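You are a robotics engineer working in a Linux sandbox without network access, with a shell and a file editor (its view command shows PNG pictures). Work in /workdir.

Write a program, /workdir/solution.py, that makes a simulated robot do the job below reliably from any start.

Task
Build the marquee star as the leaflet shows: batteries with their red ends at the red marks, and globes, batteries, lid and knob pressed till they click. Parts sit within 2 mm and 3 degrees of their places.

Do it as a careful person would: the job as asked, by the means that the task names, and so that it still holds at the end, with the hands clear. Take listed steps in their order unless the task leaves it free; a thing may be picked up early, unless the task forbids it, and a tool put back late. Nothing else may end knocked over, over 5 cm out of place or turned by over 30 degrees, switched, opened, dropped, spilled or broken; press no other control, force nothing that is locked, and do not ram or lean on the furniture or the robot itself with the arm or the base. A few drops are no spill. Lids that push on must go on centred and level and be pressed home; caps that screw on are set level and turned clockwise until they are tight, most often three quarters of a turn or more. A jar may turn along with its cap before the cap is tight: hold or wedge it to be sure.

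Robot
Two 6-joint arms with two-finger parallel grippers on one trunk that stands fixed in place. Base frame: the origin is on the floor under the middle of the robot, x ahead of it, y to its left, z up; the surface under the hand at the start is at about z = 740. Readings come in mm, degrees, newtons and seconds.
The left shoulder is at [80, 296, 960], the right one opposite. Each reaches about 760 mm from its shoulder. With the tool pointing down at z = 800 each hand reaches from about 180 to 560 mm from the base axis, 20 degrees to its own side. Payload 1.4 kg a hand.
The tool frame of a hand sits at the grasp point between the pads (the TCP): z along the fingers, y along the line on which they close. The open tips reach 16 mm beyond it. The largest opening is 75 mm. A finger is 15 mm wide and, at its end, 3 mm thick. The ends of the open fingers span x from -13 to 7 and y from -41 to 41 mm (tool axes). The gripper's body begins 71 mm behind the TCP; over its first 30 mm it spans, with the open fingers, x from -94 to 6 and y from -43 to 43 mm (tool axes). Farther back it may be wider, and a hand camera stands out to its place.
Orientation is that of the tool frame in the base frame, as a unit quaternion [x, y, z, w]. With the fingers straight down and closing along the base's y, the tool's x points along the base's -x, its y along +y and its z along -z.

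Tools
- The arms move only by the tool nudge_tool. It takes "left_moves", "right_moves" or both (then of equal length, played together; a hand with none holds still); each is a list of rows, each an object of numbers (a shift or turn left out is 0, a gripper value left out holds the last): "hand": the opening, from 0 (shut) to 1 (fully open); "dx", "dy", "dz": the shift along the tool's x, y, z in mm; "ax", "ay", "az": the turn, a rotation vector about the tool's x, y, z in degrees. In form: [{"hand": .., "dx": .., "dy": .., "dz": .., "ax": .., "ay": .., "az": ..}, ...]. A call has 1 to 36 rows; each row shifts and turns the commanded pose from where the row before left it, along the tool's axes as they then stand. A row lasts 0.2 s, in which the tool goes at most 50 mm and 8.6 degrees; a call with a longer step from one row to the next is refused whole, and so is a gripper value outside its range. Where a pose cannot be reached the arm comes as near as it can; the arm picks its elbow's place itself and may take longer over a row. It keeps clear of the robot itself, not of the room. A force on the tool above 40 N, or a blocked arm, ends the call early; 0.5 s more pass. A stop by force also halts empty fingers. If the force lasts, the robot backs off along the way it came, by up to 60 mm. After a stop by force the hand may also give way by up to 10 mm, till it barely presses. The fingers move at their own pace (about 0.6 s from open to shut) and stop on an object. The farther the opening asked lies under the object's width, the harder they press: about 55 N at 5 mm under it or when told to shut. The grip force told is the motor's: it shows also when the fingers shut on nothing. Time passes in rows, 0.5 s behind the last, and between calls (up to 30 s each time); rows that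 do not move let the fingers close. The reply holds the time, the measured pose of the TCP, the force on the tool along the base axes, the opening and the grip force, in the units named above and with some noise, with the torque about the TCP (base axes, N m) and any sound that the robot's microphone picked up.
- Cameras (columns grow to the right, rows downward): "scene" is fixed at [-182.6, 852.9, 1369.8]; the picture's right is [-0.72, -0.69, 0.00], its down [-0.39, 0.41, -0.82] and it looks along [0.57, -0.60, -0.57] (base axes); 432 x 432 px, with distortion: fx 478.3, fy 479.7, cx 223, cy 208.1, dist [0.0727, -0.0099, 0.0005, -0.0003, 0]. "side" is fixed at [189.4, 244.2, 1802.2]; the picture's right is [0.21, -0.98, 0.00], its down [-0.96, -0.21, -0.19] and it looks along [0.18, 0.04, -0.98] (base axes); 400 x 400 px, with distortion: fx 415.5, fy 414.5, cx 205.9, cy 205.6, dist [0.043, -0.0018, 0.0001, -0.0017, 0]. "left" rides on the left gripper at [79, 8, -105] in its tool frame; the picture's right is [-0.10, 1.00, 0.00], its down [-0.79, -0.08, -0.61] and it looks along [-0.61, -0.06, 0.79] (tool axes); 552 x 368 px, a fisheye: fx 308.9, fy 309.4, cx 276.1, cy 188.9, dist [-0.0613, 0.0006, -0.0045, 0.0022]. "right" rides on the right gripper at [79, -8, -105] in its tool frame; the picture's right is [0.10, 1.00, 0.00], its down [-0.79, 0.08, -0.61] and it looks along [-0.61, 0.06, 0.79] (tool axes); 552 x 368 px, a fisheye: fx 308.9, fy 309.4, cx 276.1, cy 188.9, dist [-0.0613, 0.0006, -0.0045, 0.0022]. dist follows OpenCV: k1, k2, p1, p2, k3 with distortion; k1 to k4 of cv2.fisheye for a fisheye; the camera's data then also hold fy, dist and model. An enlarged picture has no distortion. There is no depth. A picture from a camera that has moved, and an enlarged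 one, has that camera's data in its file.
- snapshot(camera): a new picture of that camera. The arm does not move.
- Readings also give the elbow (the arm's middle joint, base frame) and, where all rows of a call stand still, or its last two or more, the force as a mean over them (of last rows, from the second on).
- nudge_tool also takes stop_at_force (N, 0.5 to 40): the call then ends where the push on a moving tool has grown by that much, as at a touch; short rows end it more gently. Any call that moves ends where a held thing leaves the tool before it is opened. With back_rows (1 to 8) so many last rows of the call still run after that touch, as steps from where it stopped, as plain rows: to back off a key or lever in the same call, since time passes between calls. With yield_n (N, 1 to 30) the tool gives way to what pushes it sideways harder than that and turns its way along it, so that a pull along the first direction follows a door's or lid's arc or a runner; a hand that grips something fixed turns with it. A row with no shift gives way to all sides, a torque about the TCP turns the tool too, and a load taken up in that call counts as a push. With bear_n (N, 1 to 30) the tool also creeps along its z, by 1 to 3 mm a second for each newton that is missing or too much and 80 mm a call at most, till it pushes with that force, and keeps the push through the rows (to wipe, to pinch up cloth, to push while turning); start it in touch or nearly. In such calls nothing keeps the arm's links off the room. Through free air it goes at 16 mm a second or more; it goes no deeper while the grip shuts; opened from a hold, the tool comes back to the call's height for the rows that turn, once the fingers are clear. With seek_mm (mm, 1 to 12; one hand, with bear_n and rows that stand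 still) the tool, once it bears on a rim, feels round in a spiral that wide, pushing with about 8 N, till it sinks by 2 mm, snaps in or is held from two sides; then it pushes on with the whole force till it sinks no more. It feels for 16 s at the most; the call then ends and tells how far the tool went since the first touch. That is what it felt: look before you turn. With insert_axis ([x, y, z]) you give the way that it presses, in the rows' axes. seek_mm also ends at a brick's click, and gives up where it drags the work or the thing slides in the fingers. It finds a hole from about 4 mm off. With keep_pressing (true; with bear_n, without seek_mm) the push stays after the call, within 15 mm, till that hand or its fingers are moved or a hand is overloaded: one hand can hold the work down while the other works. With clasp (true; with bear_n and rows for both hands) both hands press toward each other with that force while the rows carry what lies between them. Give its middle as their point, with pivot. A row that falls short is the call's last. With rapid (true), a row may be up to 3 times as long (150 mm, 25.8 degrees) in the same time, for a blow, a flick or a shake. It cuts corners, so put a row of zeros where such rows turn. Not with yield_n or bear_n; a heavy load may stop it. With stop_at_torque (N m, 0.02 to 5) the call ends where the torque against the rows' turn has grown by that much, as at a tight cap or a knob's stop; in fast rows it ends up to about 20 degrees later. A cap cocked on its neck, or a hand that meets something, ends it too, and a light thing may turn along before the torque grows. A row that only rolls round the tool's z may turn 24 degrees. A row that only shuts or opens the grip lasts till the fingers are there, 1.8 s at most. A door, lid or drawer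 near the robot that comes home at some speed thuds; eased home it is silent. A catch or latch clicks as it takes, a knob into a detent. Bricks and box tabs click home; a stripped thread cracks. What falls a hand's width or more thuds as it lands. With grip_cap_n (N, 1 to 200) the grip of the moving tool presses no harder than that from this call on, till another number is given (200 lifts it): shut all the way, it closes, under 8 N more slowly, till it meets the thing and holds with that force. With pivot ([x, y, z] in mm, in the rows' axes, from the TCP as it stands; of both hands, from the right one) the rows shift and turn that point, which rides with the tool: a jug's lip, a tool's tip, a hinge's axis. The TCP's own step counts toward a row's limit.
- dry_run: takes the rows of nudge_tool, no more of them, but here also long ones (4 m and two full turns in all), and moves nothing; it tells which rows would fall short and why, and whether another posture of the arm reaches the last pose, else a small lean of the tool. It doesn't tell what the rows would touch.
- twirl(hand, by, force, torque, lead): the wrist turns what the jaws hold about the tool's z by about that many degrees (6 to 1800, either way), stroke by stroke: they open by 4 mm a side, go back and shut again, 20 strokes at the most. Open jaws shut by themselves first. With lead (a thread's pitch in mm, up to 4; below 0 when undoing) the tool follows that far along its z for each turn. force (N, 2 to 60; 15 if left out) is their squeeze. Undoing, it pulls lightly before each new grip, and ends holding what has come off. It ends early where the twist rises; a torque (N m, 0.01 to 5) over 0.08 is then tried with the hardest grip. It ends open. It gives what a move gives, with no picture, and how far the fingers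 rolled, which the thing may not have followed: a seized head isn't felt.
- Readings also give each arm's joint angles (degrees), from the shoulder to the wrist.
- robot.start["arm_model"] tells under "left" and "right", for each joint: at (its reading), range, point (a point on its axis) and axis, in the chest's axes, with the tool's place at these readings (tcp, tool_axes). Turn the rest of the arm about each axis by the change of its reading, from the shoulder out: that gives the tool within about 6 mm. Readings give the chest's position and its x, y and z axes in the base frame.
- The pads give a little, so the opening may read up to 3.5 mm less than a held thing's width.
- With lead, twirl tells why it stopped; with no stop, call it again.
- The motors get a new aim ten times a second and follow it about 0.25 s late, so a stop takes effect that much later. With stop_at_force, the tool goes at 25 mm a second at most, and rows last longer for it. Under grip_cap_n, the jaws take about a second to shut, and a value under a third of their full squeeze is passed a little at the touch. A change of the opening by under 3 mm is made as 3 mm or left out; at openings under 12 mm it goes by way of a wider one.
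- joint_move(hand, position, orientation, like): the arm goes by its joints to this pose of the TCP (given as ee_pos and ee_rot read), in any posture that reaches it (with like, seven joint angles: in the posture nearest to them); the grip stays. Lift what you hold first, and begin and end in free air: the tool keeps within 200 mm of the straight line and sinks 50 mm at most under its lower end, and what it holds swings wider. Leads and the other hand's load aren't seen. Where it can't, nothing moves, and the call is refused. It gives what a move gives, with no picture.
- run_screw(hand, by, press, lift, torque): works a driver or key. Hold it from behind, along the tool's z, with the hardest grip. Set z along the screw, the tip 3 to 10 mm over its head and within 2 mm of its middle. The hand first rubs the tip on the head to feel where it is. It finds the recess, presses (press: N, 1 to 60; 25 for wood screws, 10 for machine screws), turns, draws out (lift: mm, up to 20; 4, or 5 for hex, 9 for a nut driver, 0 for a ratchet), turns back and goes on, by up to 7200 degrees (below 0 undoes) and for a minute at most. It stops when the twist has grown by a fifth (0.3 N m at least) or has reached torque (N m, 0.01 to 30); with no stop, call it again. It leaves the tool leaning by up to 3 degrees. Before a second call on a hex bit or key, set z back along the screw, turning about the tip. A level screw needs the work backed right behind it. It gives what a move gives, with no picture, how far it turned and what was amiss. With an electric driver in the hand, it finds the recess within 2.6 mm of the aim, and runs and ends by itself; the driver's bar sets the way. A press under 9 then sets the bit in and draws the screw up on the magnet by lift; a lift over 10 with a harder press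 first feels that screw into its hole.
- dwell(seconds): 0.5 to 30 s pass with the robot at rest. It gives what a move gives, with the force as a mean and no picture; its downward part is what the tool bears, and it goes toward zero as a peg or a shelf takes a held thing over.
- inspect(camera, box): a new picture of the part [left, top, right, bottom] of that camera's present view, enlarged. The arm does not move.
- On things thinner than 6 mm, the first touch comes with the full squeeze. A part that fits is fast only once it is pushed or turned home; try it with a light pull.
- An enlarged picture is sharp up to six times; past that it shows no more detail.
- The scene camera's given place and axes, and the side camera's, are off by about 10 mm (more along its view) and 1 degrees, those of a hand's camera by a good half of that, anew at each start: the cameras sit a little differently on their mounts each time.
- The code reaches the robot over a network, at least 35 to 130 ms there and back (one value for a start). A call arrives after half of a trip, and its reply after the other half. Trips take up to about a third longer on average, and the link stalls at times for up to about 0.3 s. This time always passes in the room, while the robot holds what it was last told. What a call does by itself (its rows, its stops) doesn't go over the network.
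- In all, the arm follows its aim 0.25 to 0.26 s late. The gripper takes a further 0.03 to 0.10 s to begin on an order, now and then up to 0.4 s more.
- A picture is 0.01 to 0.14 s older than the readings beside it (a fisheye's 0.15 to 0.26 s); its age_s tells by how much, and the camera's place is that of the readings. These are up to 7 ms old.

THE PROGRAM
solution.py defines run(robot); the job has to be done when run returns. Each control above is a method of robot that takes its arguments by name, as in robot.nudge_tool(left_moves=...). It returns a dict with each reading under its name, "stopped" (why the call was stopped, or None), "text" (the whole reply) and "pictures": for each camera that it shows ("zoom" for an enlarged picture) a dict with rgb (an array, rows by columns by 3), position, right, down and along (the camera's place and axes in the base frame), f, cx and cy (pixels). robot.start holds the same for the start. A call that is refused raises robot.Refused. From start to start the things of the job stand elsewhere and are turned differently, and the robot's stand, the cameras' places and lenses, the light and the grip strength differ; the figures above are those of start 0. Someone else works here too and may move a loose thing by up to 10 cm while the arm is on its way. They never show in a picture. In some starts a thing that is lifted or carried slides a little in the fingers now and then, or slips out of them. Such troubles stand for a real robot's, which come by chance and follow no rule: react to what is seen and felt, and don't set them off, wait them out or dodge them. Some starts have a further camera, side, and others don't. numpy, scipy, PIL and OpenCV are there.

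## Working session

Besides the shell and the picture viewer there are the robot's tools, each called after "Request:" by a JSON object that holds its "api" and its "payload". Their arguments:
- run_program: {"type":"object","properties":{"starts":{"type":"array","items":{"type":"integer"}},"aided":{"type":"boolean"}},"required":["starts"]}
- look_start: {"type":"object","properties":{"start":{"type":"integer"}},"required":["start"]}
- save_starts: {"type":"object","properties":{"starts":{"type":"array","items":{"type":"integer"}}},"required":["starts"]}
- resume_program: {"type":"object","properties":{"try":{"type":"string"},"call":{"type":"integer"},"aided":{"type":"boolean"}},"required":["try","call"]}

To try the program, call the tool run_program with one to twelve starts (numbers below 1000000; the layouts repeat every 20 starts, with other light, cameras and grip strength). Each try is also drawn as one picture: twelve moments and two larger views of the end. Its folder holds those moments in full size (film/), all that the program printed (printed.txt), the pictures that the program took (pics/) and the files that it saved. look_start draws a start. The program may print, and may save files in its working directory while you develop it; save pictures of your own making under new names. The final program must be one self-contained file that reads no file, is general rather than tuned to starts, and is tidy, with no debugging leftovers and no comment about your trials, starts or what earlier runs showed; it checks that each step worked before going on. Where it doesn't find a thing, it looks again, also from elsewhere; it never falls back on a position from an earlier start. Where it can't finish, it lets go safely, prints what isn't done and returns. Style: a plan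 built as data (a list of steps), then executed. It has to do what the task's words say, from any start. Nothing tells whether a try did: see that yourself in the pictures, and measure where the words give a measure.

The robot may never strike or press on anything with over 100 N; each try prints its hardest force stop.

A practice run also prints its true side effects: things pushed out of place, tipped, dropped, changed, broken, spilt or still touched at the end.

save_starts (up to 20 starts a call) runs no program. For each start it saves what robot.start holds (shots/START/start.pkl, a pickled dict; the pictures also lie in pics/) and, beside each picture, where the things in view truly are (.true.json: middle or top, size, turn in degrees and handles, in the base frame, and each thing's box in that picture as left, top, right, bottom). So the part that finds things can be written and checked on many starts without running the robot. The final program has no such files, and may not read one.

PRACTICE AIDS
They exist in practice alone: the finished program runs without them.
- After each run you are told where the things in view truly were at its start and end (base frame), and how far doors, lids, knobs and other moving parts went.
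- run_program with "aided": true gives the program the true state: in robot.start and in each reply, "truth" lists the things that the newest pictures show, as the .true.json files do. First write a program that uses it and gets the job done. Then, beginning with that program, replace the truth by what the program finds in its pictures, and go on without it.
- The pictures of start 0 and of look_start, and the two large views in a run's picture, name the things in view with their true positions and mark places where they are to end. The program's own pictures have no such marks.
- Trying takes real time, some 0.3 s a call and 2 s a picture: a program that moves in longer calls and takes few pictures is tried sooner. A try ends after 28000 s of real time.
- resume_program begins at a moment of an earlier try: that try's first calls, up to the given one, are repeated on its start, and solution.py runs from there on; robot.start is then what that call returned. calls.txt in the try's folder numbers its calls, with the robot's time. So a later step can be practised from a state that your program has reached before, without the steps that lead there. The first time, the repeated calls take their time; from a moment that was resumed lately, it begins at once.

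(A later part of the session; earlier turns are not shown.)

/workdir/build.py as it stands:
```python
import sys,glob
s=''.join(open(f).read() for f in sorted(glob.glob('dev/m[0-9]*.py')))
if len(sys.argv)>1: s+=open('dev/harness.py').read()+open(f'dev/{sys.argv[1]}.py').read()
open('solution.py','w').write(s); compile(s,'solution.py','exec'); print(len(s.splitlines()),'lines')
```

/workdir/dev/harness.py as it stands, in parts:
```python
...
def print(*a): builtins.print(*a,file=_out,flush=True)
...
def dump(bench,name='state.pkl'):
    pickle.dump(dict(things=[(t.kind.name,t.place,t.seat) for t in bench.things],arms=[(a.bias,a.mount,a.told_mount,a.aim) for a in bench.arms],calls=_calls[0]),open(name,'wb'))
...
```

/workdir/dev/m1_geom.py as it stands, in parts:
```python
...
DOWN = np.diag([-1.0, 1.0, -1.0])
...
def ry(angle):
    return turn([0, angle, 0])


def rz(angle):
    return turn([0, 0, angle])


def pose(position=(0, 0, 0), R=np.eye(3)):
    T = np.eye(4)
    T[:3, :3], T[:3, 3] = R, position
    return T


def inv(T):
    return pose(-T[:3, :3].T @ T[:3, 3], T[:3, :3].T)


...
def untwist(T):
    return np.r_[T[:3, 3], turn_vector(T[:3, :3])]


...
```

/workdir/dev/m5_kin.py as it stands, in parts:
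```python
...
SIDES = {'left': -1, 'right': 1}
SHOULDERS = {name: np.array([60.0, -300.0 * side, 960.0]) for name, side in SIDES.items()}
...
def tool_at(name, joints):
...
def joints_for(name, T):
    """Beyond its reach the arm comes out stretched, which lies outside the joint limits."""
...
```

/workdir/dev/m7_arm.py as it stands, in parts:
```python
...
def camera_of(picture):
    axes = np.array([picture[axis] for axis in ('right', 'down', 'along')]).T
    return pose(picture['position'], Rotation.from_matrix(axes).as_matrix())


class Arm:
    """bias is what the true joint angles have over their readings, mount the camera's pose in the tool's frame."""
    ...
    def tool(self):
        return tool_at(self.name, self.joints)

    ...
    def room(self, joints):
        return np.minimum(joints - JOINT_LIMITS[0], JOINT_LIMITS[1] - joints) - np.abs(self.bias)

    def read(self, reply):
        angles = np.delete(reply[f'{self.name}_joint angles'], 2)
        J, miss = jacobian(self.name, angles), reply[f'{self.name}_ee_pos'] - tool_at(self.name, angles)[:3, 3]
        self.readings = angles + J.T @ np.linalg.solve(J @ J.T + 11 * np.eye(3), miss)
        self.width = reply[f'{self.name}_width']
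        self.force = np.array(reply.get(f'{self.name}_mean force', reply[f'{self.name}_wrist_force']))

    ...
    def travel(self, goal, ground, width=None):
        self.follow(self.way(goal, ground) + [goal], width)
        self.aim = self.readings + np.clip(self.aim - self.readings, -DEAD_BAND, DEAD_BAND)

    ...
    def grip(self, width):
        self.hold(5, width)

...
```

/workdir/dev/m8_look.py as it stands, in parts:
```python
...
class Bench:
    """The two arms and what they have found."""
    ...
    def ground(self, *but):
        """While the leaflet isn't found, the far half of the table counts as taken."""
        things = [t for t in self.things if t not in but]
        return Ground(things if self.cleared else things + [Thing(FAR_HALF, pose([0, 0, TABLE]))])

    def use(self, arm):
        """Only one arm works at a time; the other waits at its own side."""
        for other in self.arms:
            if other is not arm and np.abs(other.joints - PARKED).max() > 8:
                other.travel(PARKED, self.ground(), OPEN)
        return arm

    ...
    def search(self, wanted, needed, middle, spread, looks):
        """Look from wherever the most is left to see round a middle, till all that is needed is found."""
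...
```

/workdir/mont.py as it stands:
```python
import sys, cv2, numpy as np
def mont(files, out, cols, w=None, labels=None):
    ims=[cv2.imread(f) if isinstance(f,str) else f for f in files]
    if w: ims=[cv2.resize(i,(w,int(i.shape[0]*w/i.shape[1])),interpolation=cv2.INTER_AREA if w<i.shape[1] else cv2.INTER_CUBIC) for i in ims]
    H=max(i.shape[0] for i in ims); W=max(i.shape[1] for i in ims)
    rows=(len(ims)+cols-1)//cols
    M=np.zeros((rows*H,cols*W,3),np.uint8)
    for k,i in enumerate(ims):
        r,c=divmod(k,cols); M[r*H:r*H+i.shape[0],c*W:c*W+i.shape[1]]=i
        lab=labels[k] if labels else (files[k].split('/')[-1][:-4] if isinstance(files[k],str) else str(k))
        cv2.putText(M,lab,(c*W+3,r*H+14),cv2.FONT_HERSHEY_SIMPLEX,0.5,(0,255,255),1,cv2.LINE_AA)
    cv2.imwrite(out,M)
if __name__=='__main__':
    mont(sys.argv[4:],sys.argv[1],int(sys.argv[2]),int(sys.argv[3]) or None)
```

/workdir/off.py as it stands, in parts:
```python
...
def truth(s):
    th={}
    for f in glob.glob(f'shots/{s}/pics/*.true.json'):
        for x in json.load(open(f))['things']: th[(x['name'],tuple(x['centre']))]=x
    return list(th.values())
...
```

```bash
cd /workdir; cut -c1-170 runs/009_start0/out.txt | head -90; tail -22 runs/009_start0/out.txt;  cut -c1-170 runs/009_start5/out.txt | head -40
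```

```text
   2    0.0 confirm backboard True share 0.88 length 1331 at [475.2  285.09 740.16] [f001]
  12   12.3 board from left: share 0.83 length 1274 [f002]
  12   12.3 left: bias [ 0.    0.02  0.   -0.46 -1.41  0.08], mount [-0.01 -0.23  0.44  0.15 -0.02 -0.02], rms 0.22
  20   22.4 board from left: share 0.76 length 1429 [f003]
  26   26.6 fingertips share 0.48 length 107 [-4.35  1.38  4.85 -0.12  0.04 -0.18] [f004]
  26   26.6 left: bias [-0.01  0.11  0.05 -0.88 -1.62  0.31], mount [ 0.22 -3.64 -3.87  0.02  0.22  0.14], rms 0.31
  34   33.0 board from left: share 0.94 length 1671 [f005]
  40   36.8 fingertips share 0.87 length 118 [ 3.26  1.55 -2.24  0.45  0.37  0.24] [f006]
  40   36.8 left: bias [ 0.01  0.07 -0.37 -0.4  -1.68  1.62], mount [-1.68 -1.58 -0.07  0.37  0.56  0.1 ], rms 0.64
  48   46.6 board from left: share 0.95 length 1985 [f007]
  54   50.4 fingertips share 0.61 length 116 [-1.65  0.8  -0.5   0.18  0.66  1.31] [f008]
  54   50.4 left: bias [ 0.   -0.6   0.46 -0.65 -2.11  2.08], mount [-1.46 -1.29 -0.06  0.47  0.45  0.11], rms 0.86
  57   53.6 board from left: share 0.89 length 1626 [f009]
  58   53.6 fingertips share 0.90 length 114 [-1.01  0.83  0.09  0.22  0.71  0.22] [f010]
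  58   53.6 left: bias [-0.   -0.49  0.31 -0.65 -2.05  1.78], mount [-2.   -1.83 -0.37  0.37  0.52  0.01], rms 0.91
  66   63.7 board from left: share 0.95 length 1911 [f011]
  66   63.7 left: bias [ 0.   -0.53  0.25 -0.57 -1.89  1.99], mount [-2.07 -1.52 -0.36  0.5   0.56 -0.01], rms 1.01
  70   74.5 board from right: share 0.95 length 2504 [f012]
  70   74.5 right: bias [ 0.1   0.17  0.28 -1.63  1.6  -0.39], mount [-0.72 -1.83  3.79 -0.11  0.01  0.  ], rms 0.32
  78   84.9 board from right: share 0.64 length 2166 [f013]
  81   91.4 board from right: share 0.89 length 1782 [f014]
  82   91.4 fingertips share 0.82 length 111 [ 2.98 -7.08 -2.14 -0.05 -0.3   0.78] [f015]
  82   91.4 right: bias [-0.13 -0.34  0.82 -0.79  0.6  -0.36], mount [ 4.88 -2.51  7.4  -1.04  0.48 -0.17], rms 0.92
  85   95.2 board from right: share 0.86 length 1588 [f016]
  86   95.2 fingertips share 0.86 length 117 [ 0.59 -0.61 -0.77 -0.14 -0.5   0.33] [f017]
  86   95.2 right: bias [-0.   -0.31  0.72 -0.53  1.14 -0.21], mount [ 4.34 -1.27  7.89 -0.48  0.84 -0.15], rms 1.07
  89  101.0 board from right: share 0.78 length 2258 [f018]
  89  101.0 right: bias [ 0.15 -0.65  1.07 -0.92  1.55  0.  ], mount [ 4.71  0.14  7.97  0.13  0.7  -0.27], rms 1.14
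  92  104.9 board from right: share 0.87 length 2257 [f019]
  92  104.9 right: bias [ 0.17 -0.73  1.22 -1.1   1.5  -0.05], mount [ 4.97  0.23  8.02  0.15  0.58 -0.3 ], rms 1.17
  95  111.6 board from right: share 0.85 length 1258 [f020]
  95  111.6 right: bias [ 0.06 -0.63  1.1  -1.04  1.53 -0.15], mount [ 4.85 -0.2   7.97 -0.05  0.64 -0.3 ], rms 1.22
 110  135.4 confirm battery False share 0.59 length 174 at [372.47 309.84 756.84] [f021]
 116  138.7 confirm battery False share 0.21 length 270 at [678.12 243.62 757.8 ] [f022]
 122  142.0 confirm battery False share 0.24 length 193 at [657.19 100.79 755.57] [f023]
 128  146.3 confirm lid False share 0.29 length 431 at [676.68 224.72 743.31] [f024]
 134  149.6 confirm lid False share 0.27 length 431 at [676.25 224.95 743.76] [f025]
 140  152.9 confirm lid False share 0.38 length 477 at [716.37 214.75 736.53] [f026]
 146  157.4 confirm pink globe False share 0.11 length 155 at [733.96 172.44 761.81] [f027]
 152  160.7 confirm pink globe False share 0.17 length 155 at [733.55 176.97 762.07] [f028]
 158  163.9 confirm pink globe False share 0.16 length 82 at [339.09 295.24 751.61] [f029]
 164  168.3 confirm white globe False share 0.22 length 91 at [542.57 271.15 761.53] [f030]
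 170  171.6 confirm white globe False share 0.20 length 92 at [543.54 270.94 759.72] [f031]
 176  174.9 confirm white globe False share 0.20 length 177 at [752.51  22.36 763.79] [f032]
 182  179.3 confirm knob False share 0.19 length 153 at [733.82 174.32 753.74] [f033]
 188  182.6 confirm knob False share 0.16 length 43 at [355.11 294.07 743.82] [f034]
 194  185.9 confirm knob False share 0.23 length 49 at [357.12 319.11 743.5 ] [f035]
 199  195.9 confirm star tray True share 0.70 length 1427 at [433.93  10.   738.09] [f036]
 202  203.8 confirm lid True share 0.81 length 260 at [356.69 -47.66 746.34] [f037]
 203  203.8 confirm pink globe True share 0.97 length 147 at [507.01  34.39 761.97] [f038]
 204  203.8 confirm pink globe True share 0.99 length 76 at [452.99  -9.94 762.09] [f039]
 205  203.8 confirm white globe True share 1.00 length 126 at [467.86  41.35 767.26] [f040]
 206  203.8 confirm white globe True share 1.00 length 213 at [497.72 111.6  761.4 ] [f041]
 207  203.8 confirm white globe True share 0.99 length 113 at [546.94 -71.8  761.69] [f042]
 208  203.8 confirm knob True share 1.00 length 42 at [408.19 -38.45 741.05] [f043]
 223  225.6 confirm parts tray False share 0.66 length 780 at [457.14 580.92 735.81] [f044]
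 229  229.2 confirm shirt False share 0.99 length 412 at [430.69 537.28 745.42] [f045]
 235  232.9 confirm liner True share 0.75 length 345 at [436.75 568.01 775.27] [f046]
 241  236.4 confirm rim True share 0.89 length 468 at [437.28 570.52 746.84] [f047]
 247  243.7 confirm battery False share 0.49 length 254 at [728.74 421.64 755.59] [f048]
 253  247.1 confirm battery False share 0.47 length 253 at [727.54 421.69 756.18] [f049]
 259  250.3 confirm battery False share 0.32 length 240 at [709.77 425.13 755.36] [f050]
 273  266.1 confirm battery True share 0.94 length 157 at [376.07  63.92 763.43] [f051]
 279  269.4 confirm battery True share 0.94 length 153 at [419.8   64.88 762.83] [f052]
 285  272.7 confirm battery True share 0.96 length 171 at [332.27  63.18 763.6 ] [f053]
 299  295.8 confirm parts tray False share 0.42 length 599 at [356.26 560.7  741.58] [f054]
 300  295.8 confirm parts tray False share 0.56 length 452 at [347.65 560.19 741.13] [f055]
 301  295.8 confirm shirt False share 0.54 length 695 at [433.24 548.21 740.68] [f056]
 305  304.4 confirm leaflet True share 0.89 length 1056 at [612.34 262.21 736.86] [f057]
 306  304.4 confirm shirt False share 0.39 length 630 at [ 650.5  -359.93  723.81] [f058]
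 321  319.6 confirm shirt True share 0.65 length 1226 at [421.48 585.73 745.7 ] [f059]
backboard [473.09 281.83 740.  ] yaw -96 axis [0. 0. 1.]
star tray [433.93  10.   738.09] yaw 92 axis [0.02 0.04 1.  ]
lid [356.69 -47.66 746.34] yaw 91 axis [ 0.   -0.01  1.  ]
pink globe [507.01  34.39 761.97] yaw 82 axis [-0.27  0.96  0.04]
pink globe [452.99  -9.94 762.09] yaw 35 axis [ 0.87 -0.48  0.02]
white globe [467.86  41.35 767.26] yaw -2 axis [-0.   -0.01  1.  ]
white globe [497.72 111.6  761.4 ] yaw -92 axis [ 0.57  0.82 -0.03]
white globe [546.94 -71.8  761.69] yaw 125 axis [-0.81 -0.59 -0.  ]
knob [408.19 -38.45 741.05] yaw -2 axis [-0.01  0.    1.  ]
liner [436.75 568.01 775.27] yaw 60 axis [-0.02  0.    1.  ]
rim [437.28 570.52 746.84] yaw 61 axis [ 0.   -0.01  1.  ]
battery [376.07  63.92 763.43] yaw -89 axis [0.   0.03 1.  ]
battery [419.8   64.88 762.83] yaw -89 axis [0.01 0.03 1.  ]
battery [332.27  63.18 763.6 ] yaw -89 axis [-0.    0.04  1.  ]
leaflet [612.34 262.21 736.86] yaw -91 axis [ 0.06 -0.    1.  ]
shirt [421.48 585.73 745.7 ] yaw 97 axis [-0.   -0.01  1.  ]
real 570.7870764732361 cpu 54.730978845
 300  295.8 confirm parts tray False share 0.56 length 452 at [347.65 560.19 741.13] [f055]
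 301  295.8 confirm shirt False share 0.54 length 695 at [433.24 548.21 740.68] [f056]
 305  304.4 confirm leaflet True share 0.89 length 1056 at [612.34 262.21 736.86] [f057]
 306  304.4 confirm shirt False share 0.39 length 630 at [ 650.5  -359.93  723.81] [f058]
 321  319.6 confirm shirt True share 0.65 length 1226 at [421.48 585.73 745.7 ] [f059]
backboard [473.09 281.83 740.  ] yaw -96 axis [0. 0. 1.]
star tray [433.93  10.   738.09] yaw 92 axis [0.02 0.04 1.  ]
lid [356.69 -47.66 746.34] yaw 91 axis [ 0.   -0.01  1.  ]
pink globe [507.01  34.39 761.97] yaw 82 axis [-0.27  0.96  0.04]
pink globe [452.99  -9.94 762.09] yaw 35 axis [ 0.87 -0.48  0.02]
white globe [467.86  41.35 767.26] yaw -2 axis [-0.   -0.01  1.  ]
white globe [497.72 111.6  761.4 ] yaw -92 axis [ 0.57  0.82 -0.03]
white globe [546.94 -71.8  761.69] yaw 125 axis [-0.81 -0.59 -0.  ]
knob [408.19 -38.45 741.05] yaw -2 axis [-0.01  0.    1.  ]
liner [436.75 568.01 775.27] yaw 60 axis [-0.02  0.    1.  ]
rim [437.28 570.52 746.84] yaw 61 axis [ 0.   -0.01  1.  ]
battery [376.07  63.92 763.43] yaw -89 axis [0.   0.03 1.  ]
battery [419.8   64.88 762.83] yaw -89 axis [0.01 0.03 1.  ]
battery [332.27  63.18 763.6 ] yaw -89 axis [-0.    0.04  1.  ]
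leaflet [612.34 262.21 736.86] yaw -91 axis [ 0.06 -0.    1.  ]
shirt [421.48 585.73 745.7 ] yaw 97 axis [-0.   -0.01  1.  ]
real 570.7870764732361 cpu 54.730978845
   2    0.0 confirm backboard True share 0.99 length 1510 at [388.54 116.98 746.57] [f001]
   7    6.4 board from left: share 0.93 length 1643 [f002]
   7    6.4 left: bias [ 0.    0.31  0.53  3.08 -0.83  0.19], mount [ 0.04 -0.81  2.53  0.1  -0.07 -0.07], rms 0.34
  10   10.2 board from left: share 0.92 length 1562 [f003]
  11   10.2 fingertips share 0.81 length 115 [ 2.68  3.39 -1.11  0.22 -0.01 -0.18] [f004]
  11   10.2 left: bias [-0.01  0.4   0.35  3.56 -0.93 -1.5 ], mount [-2.88  0.04  5.18 -0.26 -0.13  0.08], rms 0.41
  19   18.4 board from left: share 0.98 length 1285 [f005]
  25   21.8 fingertips share 0.87 length 116 [ 0.47 -0.73 -0.51  0.39 -0.31 -0.14] [f006]
  25   21.8 left: bias [ 0.   -0.05  0.94  2.98 -1.17 -1.04], mount [-2.97  0.79  5.52  0.07  0.09  0.26], rms 0.63
  33   28.4 board from left: share 0.99 length 1173 [f007]
  33   28.4 left: bias [ 0.   -0.    0.95  2.91 -1.18 -0.6 ], mount [-2.86  0.79  5.53  0.04  0.01  0.29], rms 0.65
  36   35.5 board from left: share 0.88 length 1371 [f008]
  36   35.5 left: bias [-0.    0.05  0.75  2.94 -1.48 -1.16], mount [-2.98  1.42  5.56  0.32  0.07  0.3 ], rms 0.78
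  39   39.2 board from left: share 0.98 length 1945 [f009]
  39   39.2 left: bias [-0.   -0.    0.79  2.88 -1.58 -0.85], mount [-2.74  1.35  5.51  0.3  -0.06  0.29], rms 0.99
  43   47.5 board from right: share 0.96 length 1358 [f010]
  43   47.5 right: bias [ 0.87 -0.25  0.25 -5.12  0.41 -0.13], mount [ -0.02 -28.14  -5.49  -0.23   0.06   0.04], rms 1.35
  44   51.6 REPLY right hand out of reach, approached as far as the arm can: row 14 (row 14: the arm would meet the robot's body; short by 5.0 mm and 8.0 degrees)
  46   52.5 board from right: share 0.16 length 1297 [f011]
  49   58.6 board from right: share 0.98 length 2297 [f012]
  50   58.6 fingertips share 0.29 length 103 [  2.26 -10.2   20.37  -0.37  -0.06   2.41] [f013]
  50   58.6 right: bias [ 5.16  0.61  0.47 -6.93  0.54  3.57], mount [-28.95  -8.41  -7.02   0.14   0.41   0.92], rms 2.09
  53   65.9 board from right: share 0.06 length 1384 [f014]
  56   71.0 board from right: share 0.30 length 1724 [f015]
  59   75.7 board from right: share 0.69 length 1389 [f016]
  60   79.5 REPLY right hand out of reach, approached as far as the arm can: row 11 (row 11: the arm would meet the robot's body; short by 2.0 mm and 8.0 degrees)
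  62   80.5 board from right: share 0.14 length 1046 [f017]
  63   82.3 REPLY right hand out of reach, approached as far as the arm can: row 3 (row 3: the arm would meet the robot's body; short by 3.0 mm and 6.0 degrees)
  65   83.2 board from right: share 0.25 length 1150 [f018]
  68   88.2 board from right: share 0.26 length 2029 [f019]
  71   91.9 board from right: share 0.87 length 1642 [f020]
  72   91.9 fingertips share 0.29 length 92 [-16.59   5.71  -5.25   3.49  -3.69  -3.94] [f021]
  72   91.9 right: bias [ 3.78  0.51  2.77 -8.22  0.21  2.19], mount [-18.22  -5.42 -16.46  -0.22   0.25   0.63], rms 2.32
backboard [362.28 123.27 740.  ] yaw -89 axis [0. 0. 1.]
Traceback (most recent call last):
  File "solution.py", line 1265, in run
    try: main(_Spy(robot))
         ~~~~^^^^^^^^^^^^^
  File "solution.py", line 1271, in main
    try: b.survey()
```

```bash
cd /workdir; cat > t.py <<'E'
exec(open('off.py').read())
for d in ('009_start0','009_start5'):
    log=pickle.load(open(f'runs/{d}/log.pkl','rb')); st=pickle.load(open(f'shots/{d[9:]}/start.pkl','rb'))
    S=pickle.load(open(f'runs/{d}/state.pkl','rb'))
    class R: start=st
    arms={n:Arm(R,n) for n in SIDES}; k=0
    for name,kw,r in log:
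        if name=='nudge_tool':
            for a in arms.values(): a.read(r)
            if 'out of reach' in r['text']: print('OOR',arms['right'].readings,arms['right'].tool[:3,3],arms['left'].readings)
        if name in('inspect','snapshot') and k<25:
            a=arms[kw['camera']]; p=list(r['pictures'].values())[0]; k+=1
            print(name,a.name,untwist(inv(tool_at(a.name,a.readings)@a.told_mount)@camera_of(p)),a.readings,p['age_s'])
E
python3 t.py; cd runs/009_start0; python3 ../../mont.py ../../v/a.png 4 450 f003.jpg f004.jpg f006.jpg f008.jpg f013.jpg f036.jpg f044.jpg f046.jpg f047.jpg f057.jpg f037.jpg f038.jpg
```

```text
snapshot left [ 0.   -0.    0.   -0.    0.01 -0.02] [ 10.37   5.59 104.02  70.33  89.52  10.29] 0.187
inspect left [ 0.   -0.    0.   -0.    0.01 -0.02] [ 10.37   5.59 104.02  70.33  89.52  10.29] 0.204
snapshot right [-0.11  0.07  0.06 -0.01 -0.01  0.01] [44.97 18.63 88.12 73.09 90.32 44.8 ] 0.228
inspect left [-0.74  0.54  0.35 -0.1  -0.05  0.01] [ 8.04 27.08 96.71 55.82 99.68 87.6 ] 0.213
inspect left [-0.78  0.5   0.31 -0.09 -0.05  0.02] [ 8.03 27.08 96.7  55.81 99.69 87.6 ] 0.213
inspect left [-0.78  0.5   0.31 -0.09 -0.05  0.01] [ 8.03 27.08 96.7  55.81 99.69 87.6 ] 0.217
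inspect left [-0.73 -0.59 -0.93  0.04 -0.1  -0.11] [ -5.9   -2.21 134.31  48.02  82.   -86.  ] 0.219
inspect left [-0.83 -0.55 -0.98  0.04 -0.09 -0.11] [ -5.9   -2.19 134.32  48.01  82.   -86.  ] 0.209
inspect left [-0.83 -0.55 -0.98  0.04 -0.09 -0.12] [ -5.9   -2.19 134.32  48.01  82.   -86.  ] 0.213
inspect left [-0.87 -0.62 -0.92  0.03 -0.08 -0.11] [ -5.91  -2.2  134.32  48.02  82.   -86.  ] 0.217
inspect left [-0.87 -0.62 -0.92  0.03 -0.08 -0.12] [ -5.91  -2.2  134.32  48.02  82.   -86.  ] 0.217
inspect left [-0.81 -0.6  -0.93  0.03 -0.07 -0.11] [ -5.91  -2.2  134.33  48.03  82.   -86.  ] 0.208
inspect left [-0.77 -0.57 -0.59 -0.   -0.12 -0.05] [ 22.12  27.6   80.68  75.49 105.69 -77.7 ] 0.195
inspect left [-0.75 -0.6  -0.51 -0.   -0.13 -0.05] [ 22.12  27.59  80.68  75.49 105.69 -77.7 ] 0.209
inspect left [-0.75 -0.6  -0.51 -0.   -0.13 -0.05] [ 22.12  27.59  80.68  75.49 105.69 -77.7 ] 0.189
inspect left [-0.67 -0.52 -0.47  0.   -0.14 -0.05] [ 22.12  27.59  80.67  75.48 105.7  -77.7 ] 0.196
inspect left [-0.78 -0.58 -0.46  0.01 -0.13 -0.04] [ 22.13  27.62  80.62  75.51 105.68 -77.7 ] 0.197
inspect left [-0.78 -0.58 -0.46  0.02 -0.13 -0.04] [ 22.13  27.62  80.62  75.51 105.68 -77.7 ] 0.21
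inspect left [-0.79  0.84  0.06 -0.    0.06 -0.03] [-41.42  10.4  105.02  77.93  83.72  30.59] 0.192
inspect left [-0.83  0.85  0.06 -0.    0.05 -0.04] [-41.43  10.39 105.03  77.93  83.72  30.59] 0.216
inspect left [-0.73  0.82  0.05 -0.    0.06 -0.05] [-41.43  10.39 105.03  77.93  83.72  30.59] 0.22
inspect left [-0.73  0.82  0.05  0.    0.06 -0.05] [-41.43  10.39 105.03  77.93  83.72  30.59] 0.217
inspect left [-0.87  0.72  0.03 -0.02  0.04  0.01] [-41.49  10.39 105.04  77.94  83.7   30.6 ] 0.187
inspect left [-0.91  0.83  0.01 -0.02  0.05  0.02] [-41.5   10.37 105.09  77.92  83.69  30.6 ] 0.201
inspect left [-0.24  0.07  0.24  0.   -0.03  0.02] [-12.4   -0.78 133.22  41.2   98.6   40.2 ] 0.208
snapshot left [ 0.11  0.01  0.13 -0.01  0.01 -0.02] [35.77 24.09 80.4  74.91 89.91 35.7 ] 0.253
inspect left [ 0.11  0.01  0.13 -0.02  0.01 -0.02] [35.77 24.09 80.4  74.91 89.91 35.7 ] 0.242
snapshot right [-0.1  -0.01 -0.01  0.   -0.02  0.02] [26.37  7.7  97.11 75.71 89.82 26.4 ] 0.203
inspect left [-0.18 -0.17 -0.3  -0.04  0.   -0.07] [ 30.03  12.9  117.81  40.11  90.19   0.1 ] 0.245
inspect left [-0.09  0.06  0.01  0.03  0.01 -0.04] [42.1  46.22 69.29 71.67 82.4  35.8 ] 0.256
inspect left [-0.09  0.06  0.01  0.03  0.01 -0.04] [42.1  46.22 69.29 71.67 82.4  35.8 ] 0.257
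inspect left [-1.12 -0.21 -0.62 -0.13  0.08 -0.05] [ 12.5   24.87  80.21  71.03  81.2  -85.89] 0.24
inspect left [-1.12 -0.21 -0.62 -0.13  0.08 -0.05] [ 12.5   24.87  80.21  71.03  81.2  -85.89] 0.23
inspect left [-1.12 -0.27 -0.57 -0.13  0.08 -0.05] [ 12.5   24.86  80.2   71.03  81.2  -85.89] 0.243
inspect left [-1.01 -0.23 -0.5  -0.14  0.07 -0.06] [ 12.49  24.82  80.23  71.02  81.2  -85.9 ] 0.247
inspect left [-1.03 -0.3  -0.57 -0.14  0.07 -0.05] [ 12.49  24.82  80.23  71.02  81.2  -85.9 ] 0.237
inspect left [-1.03 -0.36 -0.51 -0.14  0.07 -0.06] [ 12.49  24.81  80.23  71.02  81.21 -85.9 ] 0.249
inspect left [-1.44  0.13 -0.19 -0.15  0.1  -0.04] [ 62.6   31.96  93.2   53.42 105.51 -76.2 ] 0.233
inspect left [-1.45  0.12 -0.17 -0.14  0.11 -0.04] [ 62.6   31.97  93.2   53.42 105.51 -76.2 ] 0.246
inspect left [-1.38  0.11 -0.19 -0.14  0.12 -0.04] [ 62.6   31.97  93.22  53.43 105.51 -76.19] 0.235
inspect left [-0.23  0.46 -0.01  0.05  0.1  -0.03] [ 46.81  -8.94 117.39  66.63 101.59  86.99] 0.245
inspect left [ 0.2   0.62  0.15 -0.01  0.05  0.02] [ -2.16   8.91 105.    74.2   83.38  33.31] 0.236
inspect right [ 0.09  0.03  0.02  0.    0.04 -0.02] [42.44 47.01 70.01 74.7  81.19 36.2 ] 0.191
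OOR [ 66.49  30.38  96.38  60.7   95.91 -27.6 ] [220.47 -24.91 858.96] [-54.97   5.71 103.94  67.33  90.88   1.2 ]
inspect right [ 0.17 -0.11 -0.49 -0.02  0.08  0.03] [ 66.5   30.38  96.38  60.7   95.91 -27.7 ] 0.205
inspect right [-0.2   0.22 -0.15 -0.06 -0.02  0.02] [ 29.22  -1.9  116.28  79.09  76.98  68.4 ] 0.202
inspect right [-0.2   0.22 -0.15 -0.06 -0.02  0.02] [ 29.22  -1.9  116.28  79.09  76.98  68.4 ] 0.187
inspect right [ 0.25 -0.02 -0.23 -0.09  0.12 -0.02] [ 46.69  23.66  80.41  82.17  78.9  -91.21] 0.197
inspect right [ 0.11  0.06  0.1   0.01  0.04 -0.04] [ 44.81   2.89 112.    37.1   88.89  -4.1 ] 0.181
inspect right [-0.21  0.24 -0.09 -0.09  0.08 -0.04] [62.58 26.63 96.7  61.88 99.31 84.3 ] 0.185
OOR [66.72 35.82 82.7  69.68 99.59 24.7 ] [204.92  12.66 876.95] [-54.95   5.59 104.08  67.28  90.97   1.21]
inspect right [-0.07 -0.21 -0.25  0.03  0.07  0.  ] [66.72 35.82 82.7  69.68 99.59 24.7 ] 0.199
OOR [66.36 33.61 86.21 64.3  97.32 16.2 ] [208.24  16.23 873.23] [-54.95   5.53 104.1   67.28  90.97   1.21]
```

View /workdir/v/a.png

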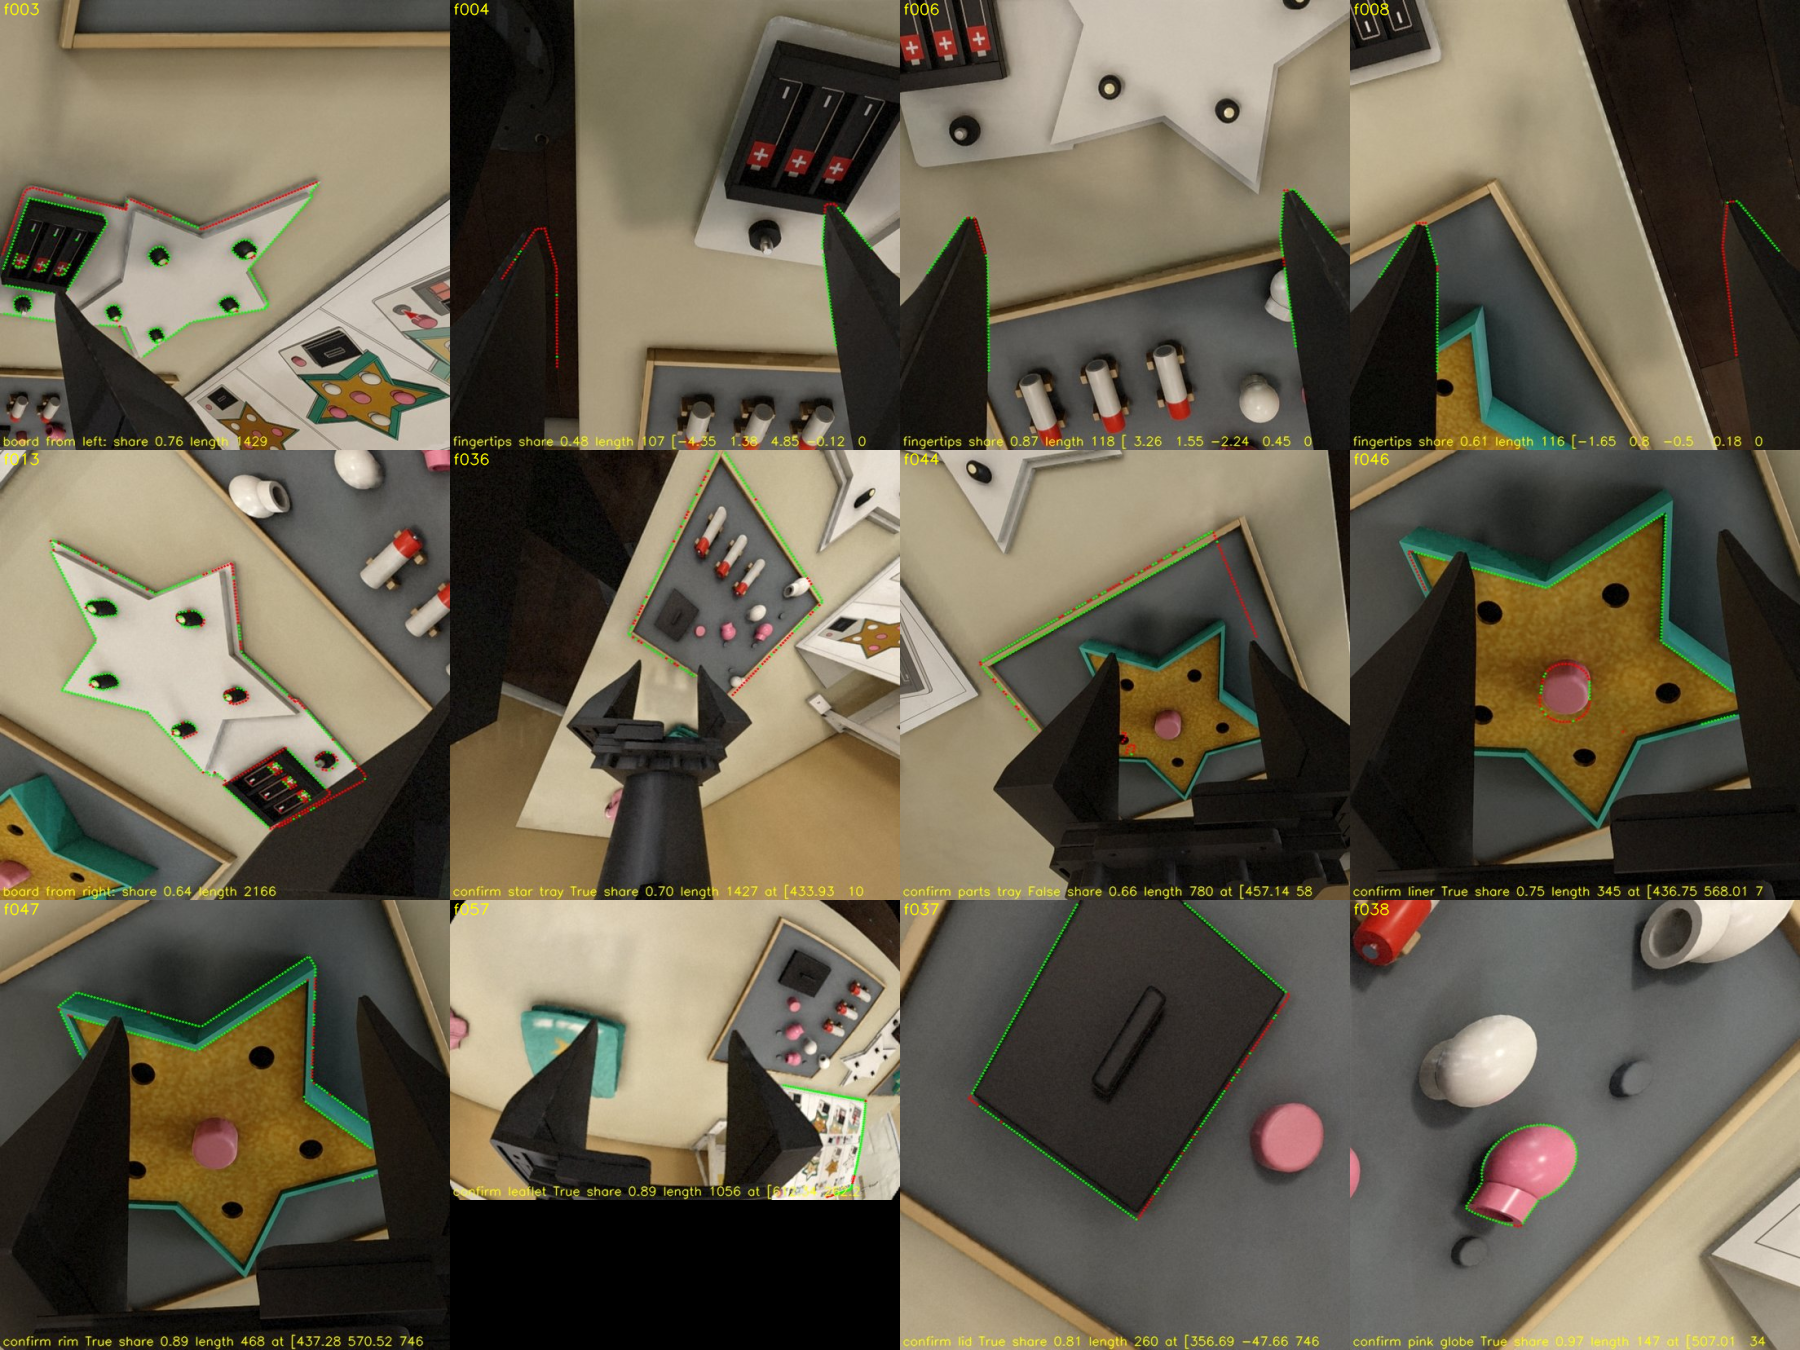

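```bash
cd /workdir; cat > dev/x2.py <<'E'
def main(robot):
    import re
    b=Bench(robot); L,R=b.arms; b.use(None)
    def dry(arm,qs):
        aims=np.vstack([arm.aim,qs])
        rows=[dict(zip(('dx','dy','dz','ax','ay','az'),untwist(inv(a)@c).tolist())) for a,c in itertools.pairwise(tool_at(arm.name,aims))]
        return robot.dry_run(**{arm.name+'_moves':rows})['text']
    shown=0
    for arm in (L,R):
      for z in (765,860,950):
        for r in (170,220,280,350,430):
            out=[]
            for yaw,lean in ((0,0),(-90,0),(90,0),(0,-30),(0,25)):
                if arm is R and (z!=765 or lean): continue
                q=joints_for(arm.name,pose([*SHOULDERS[arm.name][:2]+[r,0],z],rz(yaw)@ry(lean)@DOWN))
                if arm.room(q).min()<0: out.append('  -'); continue
                js=np.arange(30,110,3.0)
                qs=[*np.linspace(arm.aim,q,6)[1:],q+[15,0,0,0,0,0]]+[np.r_[j,q[1:]] for j in js]
                t=dry(arm,qs)
                if shown<4: print(t); shown+=1
                m=re.search(r'rows? (\d+)',t.split('\n')[0]+t) 
                k=int(m.group(1))-7 if m else None
                out.append('ok' if k is None else (f'{js[k]:.0f}' if 0<=k<len(js) else f'row{k+7}')+('B' if 'body' in t else '?'))
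            print(arm.name,'z',z,'r',r,out)
E
python3 build.py x2
```

```text
1292 lines
```

Request:
{"api": "run_program", "payload": {"starts": [5]}}

```text
start 5: the program ran to its end; ended at 10 s after 79 calls; force stops 0; side effects: none; picture: runs/010_start5/film.png
truly, at the start (base frame, mm): star backboard middle [353.0, 127.0, 751.0], turned -89.0 degrees; glitter liner middle [380.0, 448.0, 775.0], turned -87.0 degrees; star rim middle [381.0, 448.0, 759.0], turned -87.0 degrees; white globe middle [482.0, -61.0, 759.0], turned -147.0 degrees; pink globe middle [561.0, -174.0, 752.0], turned 2.0 degrees; white globe middle [512.0, -393.0, 752.0], turned 83.0 degrees; white globe middle [404.0, -137.0, 758.0], turned -161.0 degrees; pink globe middle [446.0, -203.0, 758.0], turned 99.0 degrees; battery middle [296.0, -85.0, 760.0], turned -90.0 degrees; battery middle [340.0, -85.0, 760.0], turned -90.0 degrees; battery middle [384.0, -85.0, 760.0], turned -90.0 degrees; battery lid middle [317.0, -200.0, 755.0], turned -90.0 degrees; dimmer knob middle [381.0, -243.0, 754.0], turned -116.0 degrees; globe tray middle [395.0, -145.0, 749.0], turned -90.0 degrees; marquee leaflet middle [693.0, 136.0, 873.0], turned -98.0 degrees; star tray middle [376.0, 447.0, 753.0], turned -87.0 degrees
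truly, at the end (base frame, mm): star backboard middle [353.0, 127.0, 751.0], turned -89.0 degrees; glitter liner middle [380.0, 448.0, 775.0], turned -87.0 degrees; star rim middle [381.0, 448.0, 759.0], turned -87.0 degrees; white globe middle [482.0, -61.0, 759.0], turned -147.0 degrees; pink globe middle [561.0, -174.0, 752.0], turned 2.0 degrees; white globe middle [512.0, -393.0, 752.0], turned 83.0 degrees; white globe middle [404.0, -137.0, 758.0], turned -161.0 degrees; pink globe middle [446.0, -203.0, 758.0], turned 99.0 degrees; battery middle [296.0, -85.0, 760.0], turned -90.0 degrees; battery middle [340.0, -85.0, 760.0], turned -90.0 degrees; battery middle [384.0, -85.0, 760.0], turned -90.0 degrees; battery lid middle [317.0, -200.0, 755.0], turned -90.0 degrees; dimmer knob middle [381.0, -243.0, 754.0], turned -116.0 degrees; star tray middle [376.0, 447.0, 753.0], turned -87.0 degrees; folded teal t-shirt middle [580.0, -505.0, 771.0], turned -89.0 degrees; folded teal t-shirt middle [590.0, -501.0, 750.0], turned -91.0 degrees
```

```bash
cd /workdir; cut -c1-600 runs/010_start5/out.txt
```

```text
left hand would fall short: row 8, 9, 10, 11, 12, 13, 14, 15, 16, 17, 18, 19, 20, 21, 22, 23, 24, 25, 26, 27, 28, 29, 30, 31, 32, 33 (row 8: the arm would meet the robot's body; short by 3.0 mm and 1.0 degrees; no clear posture reaches the last pose from here)
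left hand would fall short: row 6, 7, 8, 9, 10, 11, 12, 13, 14, 15, 16, 17, 18, 19, 20, 21, 22, 23, 24, 25, 26, 27, 28, 29, 30, 31, 32, 33 (row 6: the arm would meet the robot's body; short by 43.0 mm and 15.0 degrees; no clear posture reaches the last pose from here)
left hand would fall short: row 6, 7, 8, 9, 10, 11, 12, 13, 14, 15, 16, 17, 18, 19, 20, 21, 22, 23, 24, 25, 26, 27, 28, 29, 30, 31, 32, 33 (row 6: the arm would meet the robot's body; short by 35.0 mm and 12.0 degrees; no clear posture reaches the last pose from here)
left hand would fall short: row 11, 12, 13, 14, 15, 16, 17, 18, 19, 20, 21, 22, 23, 24, 25, 26, 27, 28, 29, 30, 31, 32, 33 (row 11: the arm would meet the robot's body; short by 12.0 mm and 4.0 degrees; no clear posture reaches the last pose from here)
left z 765 r 170 ['33B', 'row6B', 'row6B', '  -', '42B']
left z 765 r 220 ['48B', '39B', '36B', '  -', '51B']
left z 765 r 280 ['57B', '51B', '54B', '39B', '60B']
left z 765 r 350 ['63B', '60B', '63B', '60B', '66B']
left z 765 r 430 ['69B', '66B', '69B', '66B', '  -']
left z 860 r 170 ['39B', '45B', '30B', '  -', '36B']
left z 860 r 220 ['51B', '63B', '42B', '51B', '51B']
left z 860 r 280 ['60B', '72B', '54B', '60B', '60B']
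left z 860 r 350 ['66B', '75B', '63B', '66B', '  -']
left z 860 r 430 ['72B', '81B', '69B', '72B', '  -']
left z 950 r 170 ['102B', 'ok', 'ok', '  -', '96B']
left z 950 r 220 ['96B', '99B', '102B', '  -', '  -']
left z 950 r 280 ['93B', '96B', '78B', '93B', '  -']
left z 950 r 350 ['99B', '96B', '84B', '96B', '  -']
left z 950 r 430 ['  -', '99B', '99B', '99B', '  -']
right z 765 r 170 ['36B', 'row6B', 'row6B']
right z 765 r 220 ['48B', '39B', '39B']
right z 765 r 280 ['57B', '54B', '51B']
right z 765 r 350 ['63B', '63B', '60B']
right z 765 r 430 ['69B', '69B', '69B']
right z 860 r 170 []
right z 860 r 220 []
right z 860 r 280 []
right z 860 r 350 []
right z 860 r 430 []
right z 950 r 170 []
right z 950 r 220 []
right z 950 r 280 []
right z 950 r 350 []
right z 950 r 430 []
real 58.08013319969177 cpu 0.808816744
```

```bash
cd /workdir; grep -E "board" <(python3 - <<'E'
exec(open('off.py').read())
for s in range(20):
    t=[t for t in truth(s) if t['name']=='star backboard'][0]; print(s,'board',t['centre'][:2],t['yaw'])
E
) | tr '\n' ';'
cat > dev/x2.py <<'E'
def main(robot):
    import re
    b=Bench(robot); L,R=b.arms; b.use(None); data=[]
    def dry(arm,qs):
        aims=np.vstack([arm.aim,qs])
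        rows=[dict(zip(('dx','dy','dz','ax','ay','az'),untwist(inv(a)@c).tolist())) for a,c in itertools.pairwise(tool_at(arm.name,aims))]
        return robot.dry_run(**{arm.name+'_moves':rows})['text']
    arm=L
    arm.travel(np.array([0,25,95,60,90,0.]),b.ground())
    for w in (16,75):
      arm.grip(w)
      for z in (768,820,870) if w==16 else (768,):
        for y in (-40,60,150,240,330,420):
            out=[]
            for yaw,lean in ((0,0),(-90,0),(90,0),(-45,0),(45,0),(-90,-25),(-150,0)):
                xs=np.arange(300,90,-7.0)
                qs=joints_for('left',np.array([pose([x,y,z],rz(yaw)@ry(lean)@DOWN) for x in xs]))
                okk=np.cumprod(arm.room(qs).min(1)>0)>0
                if okk.sum()<3: out.append('-'); continue
                qs=qs[okk]
                t=dry(arm,[*np.linspace(arm.aim,qs[0],6)[1:],*qs])
                m=re.search(r'\(row (\d+): ([^;]*); short by ([\d.]+)',t) 
                if not m: out.append(f'<{xs[okk][-1]:.0f}'); data.append((w,z,y,yaw,lean,xs[okk][-1],False)); continue
                k=int(m.group(1))-6
                if k<=0: out.append('early'); continue
                x=xs[k]+min(7,float(m.group(3))); out.append(f'{x:.0f}'+('' if 'body' in t else m.group(2))); data.append((w,z,y,yaw,lean,x,True))
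            print('w',w,'z',z,'y',y,out)
    pickle.dump(data,open('body.pkl','wb'))
E
python3 build.py x2
```

```text
0 board [445.0, 291.0] -96.0;1 board [324.0, 160.0] -97.0;2 board [458.0, 93.0] -94.0;3 board [468.0, 95.0] -90.0;4 board [446.0, 240.0] -90.0;5 board [353.0, 127.0] -89.0;6 board [511.0, 83.0] -85.0;7 board [454.0, 292.0] -80.0;8 board [498.0, 290.0] -90.0;9 board [367.0, 160.0] -95.0;10 board [421.0, 180.0] -93.0;11 board [420.0, 49.0] -98.0;12 board [472.0, 264.0] -92.0;13 board [355.0, 201.0] -89.0;14 board [444.0, 233.0] -88.0;15 board [450.0, 130.0] -90.0;16 board [296.0, 168.0] -91.0;17 board [320.0, 223.0] -94.0;18 board [364.0, 195.0] -85.0;19 board [441.0, 69.0] -86.0;1296 lines
```

Request:
{"api": "run_program", "payload": {"starts": [5]}}

```text
start 5: the program ran to its end; ended at 19 s after 145 calls; force stops 0; side effects: none; picture: runs/011_start5/film.png
truly, at the start (base frame, mm): star backboard middle [353.0, 127.0, 751.0], turned -89.0 degrees; glitter liner middle [380.0, 448.0, 775.0], turned -87.0 degrees; star rim middle [381.0, 448.0, 759.0], turned -87.0 degrees; white globe middle [482.0, -61.0, 759.0], turned -147.0 degrees; pink globe middle [561.0, -174.0, 752.0], turned 2.0 degrees; white globe middle [512.0, -393.0, 752.0], turned 83.0 degrees; white globe middle [404.0, -137.0, 758.0], turned -161.0 degrees; pink globe middle [446.0, -203.0, 758.0], turned 99.0 degrees; battery middle [296.0, -85.0, 760.0], turned -90.0 degrees; battery middle [340.0, -85.0, 760.0], turned -90.0 degrees; battery middle [384.0, -85.0, 760.0], turned -90.0 degrees; battery lid middle [317.0, -200.0, 755.0], turned -90.0 degrees; dimmer knob middle [381.0, -243.0, 754.0], turned -116.0 degrees; globe tray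 middle [395.0, -145.0, 749.0], turned -90.0 degrees; marquee leaflet middle [693.0, 136.0, 873.0], turned -98.0 degrees; star tray middle [376.0, 447.0, 753.0], turned -87.0 degrees
truly, at the end (base frame, mm): star backboard middle [353.0, 127.0, 751.0], turned -89.0 degrees; glitter liner middle [380.0, 448.0, 775.0], turned -87.0 degrees; star rim middle [381.0, 448.0, 759.0], turned -87.0 degrees; white globe middle [482.0, -61.0, 759.0], turned -147.0 degrees; pink globe middle [561.0, -174.0, 752.0], turned 2.0 degrees; white globe middle [512.0, -393.0, 752.0], turned 83.0 degrees; white globe middle [404.0, -137.0, 758.0], turned -161.0 degrees; pink globe middle [446.0, -203.0, 758.0], turned 99.0 degrees; battery middle [296.0, -85.0, 760.0], turned -90.0 degrees; battery middle [340.0, -85.0, 760.0], turned -90.0 degrees; battery middle [384.0, -85.0, 760.0], turned -90.0 degrees; battery lid middle [317.0, -200.0, 755.0], turned -90.0 degrees; dimmer knob middle [381.0, -243.0, 754.0], turned -116.0 degrees; star tray middle [376.0, 447.0, 753.0], turned -87.0 degrees; marquee leaflet middle [693.0, 136.0, 873.0], turned -98.0 degrees; folded teal t-shirt middle [580.0, -505.0, 771.0], turned -89.0 degrees
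```

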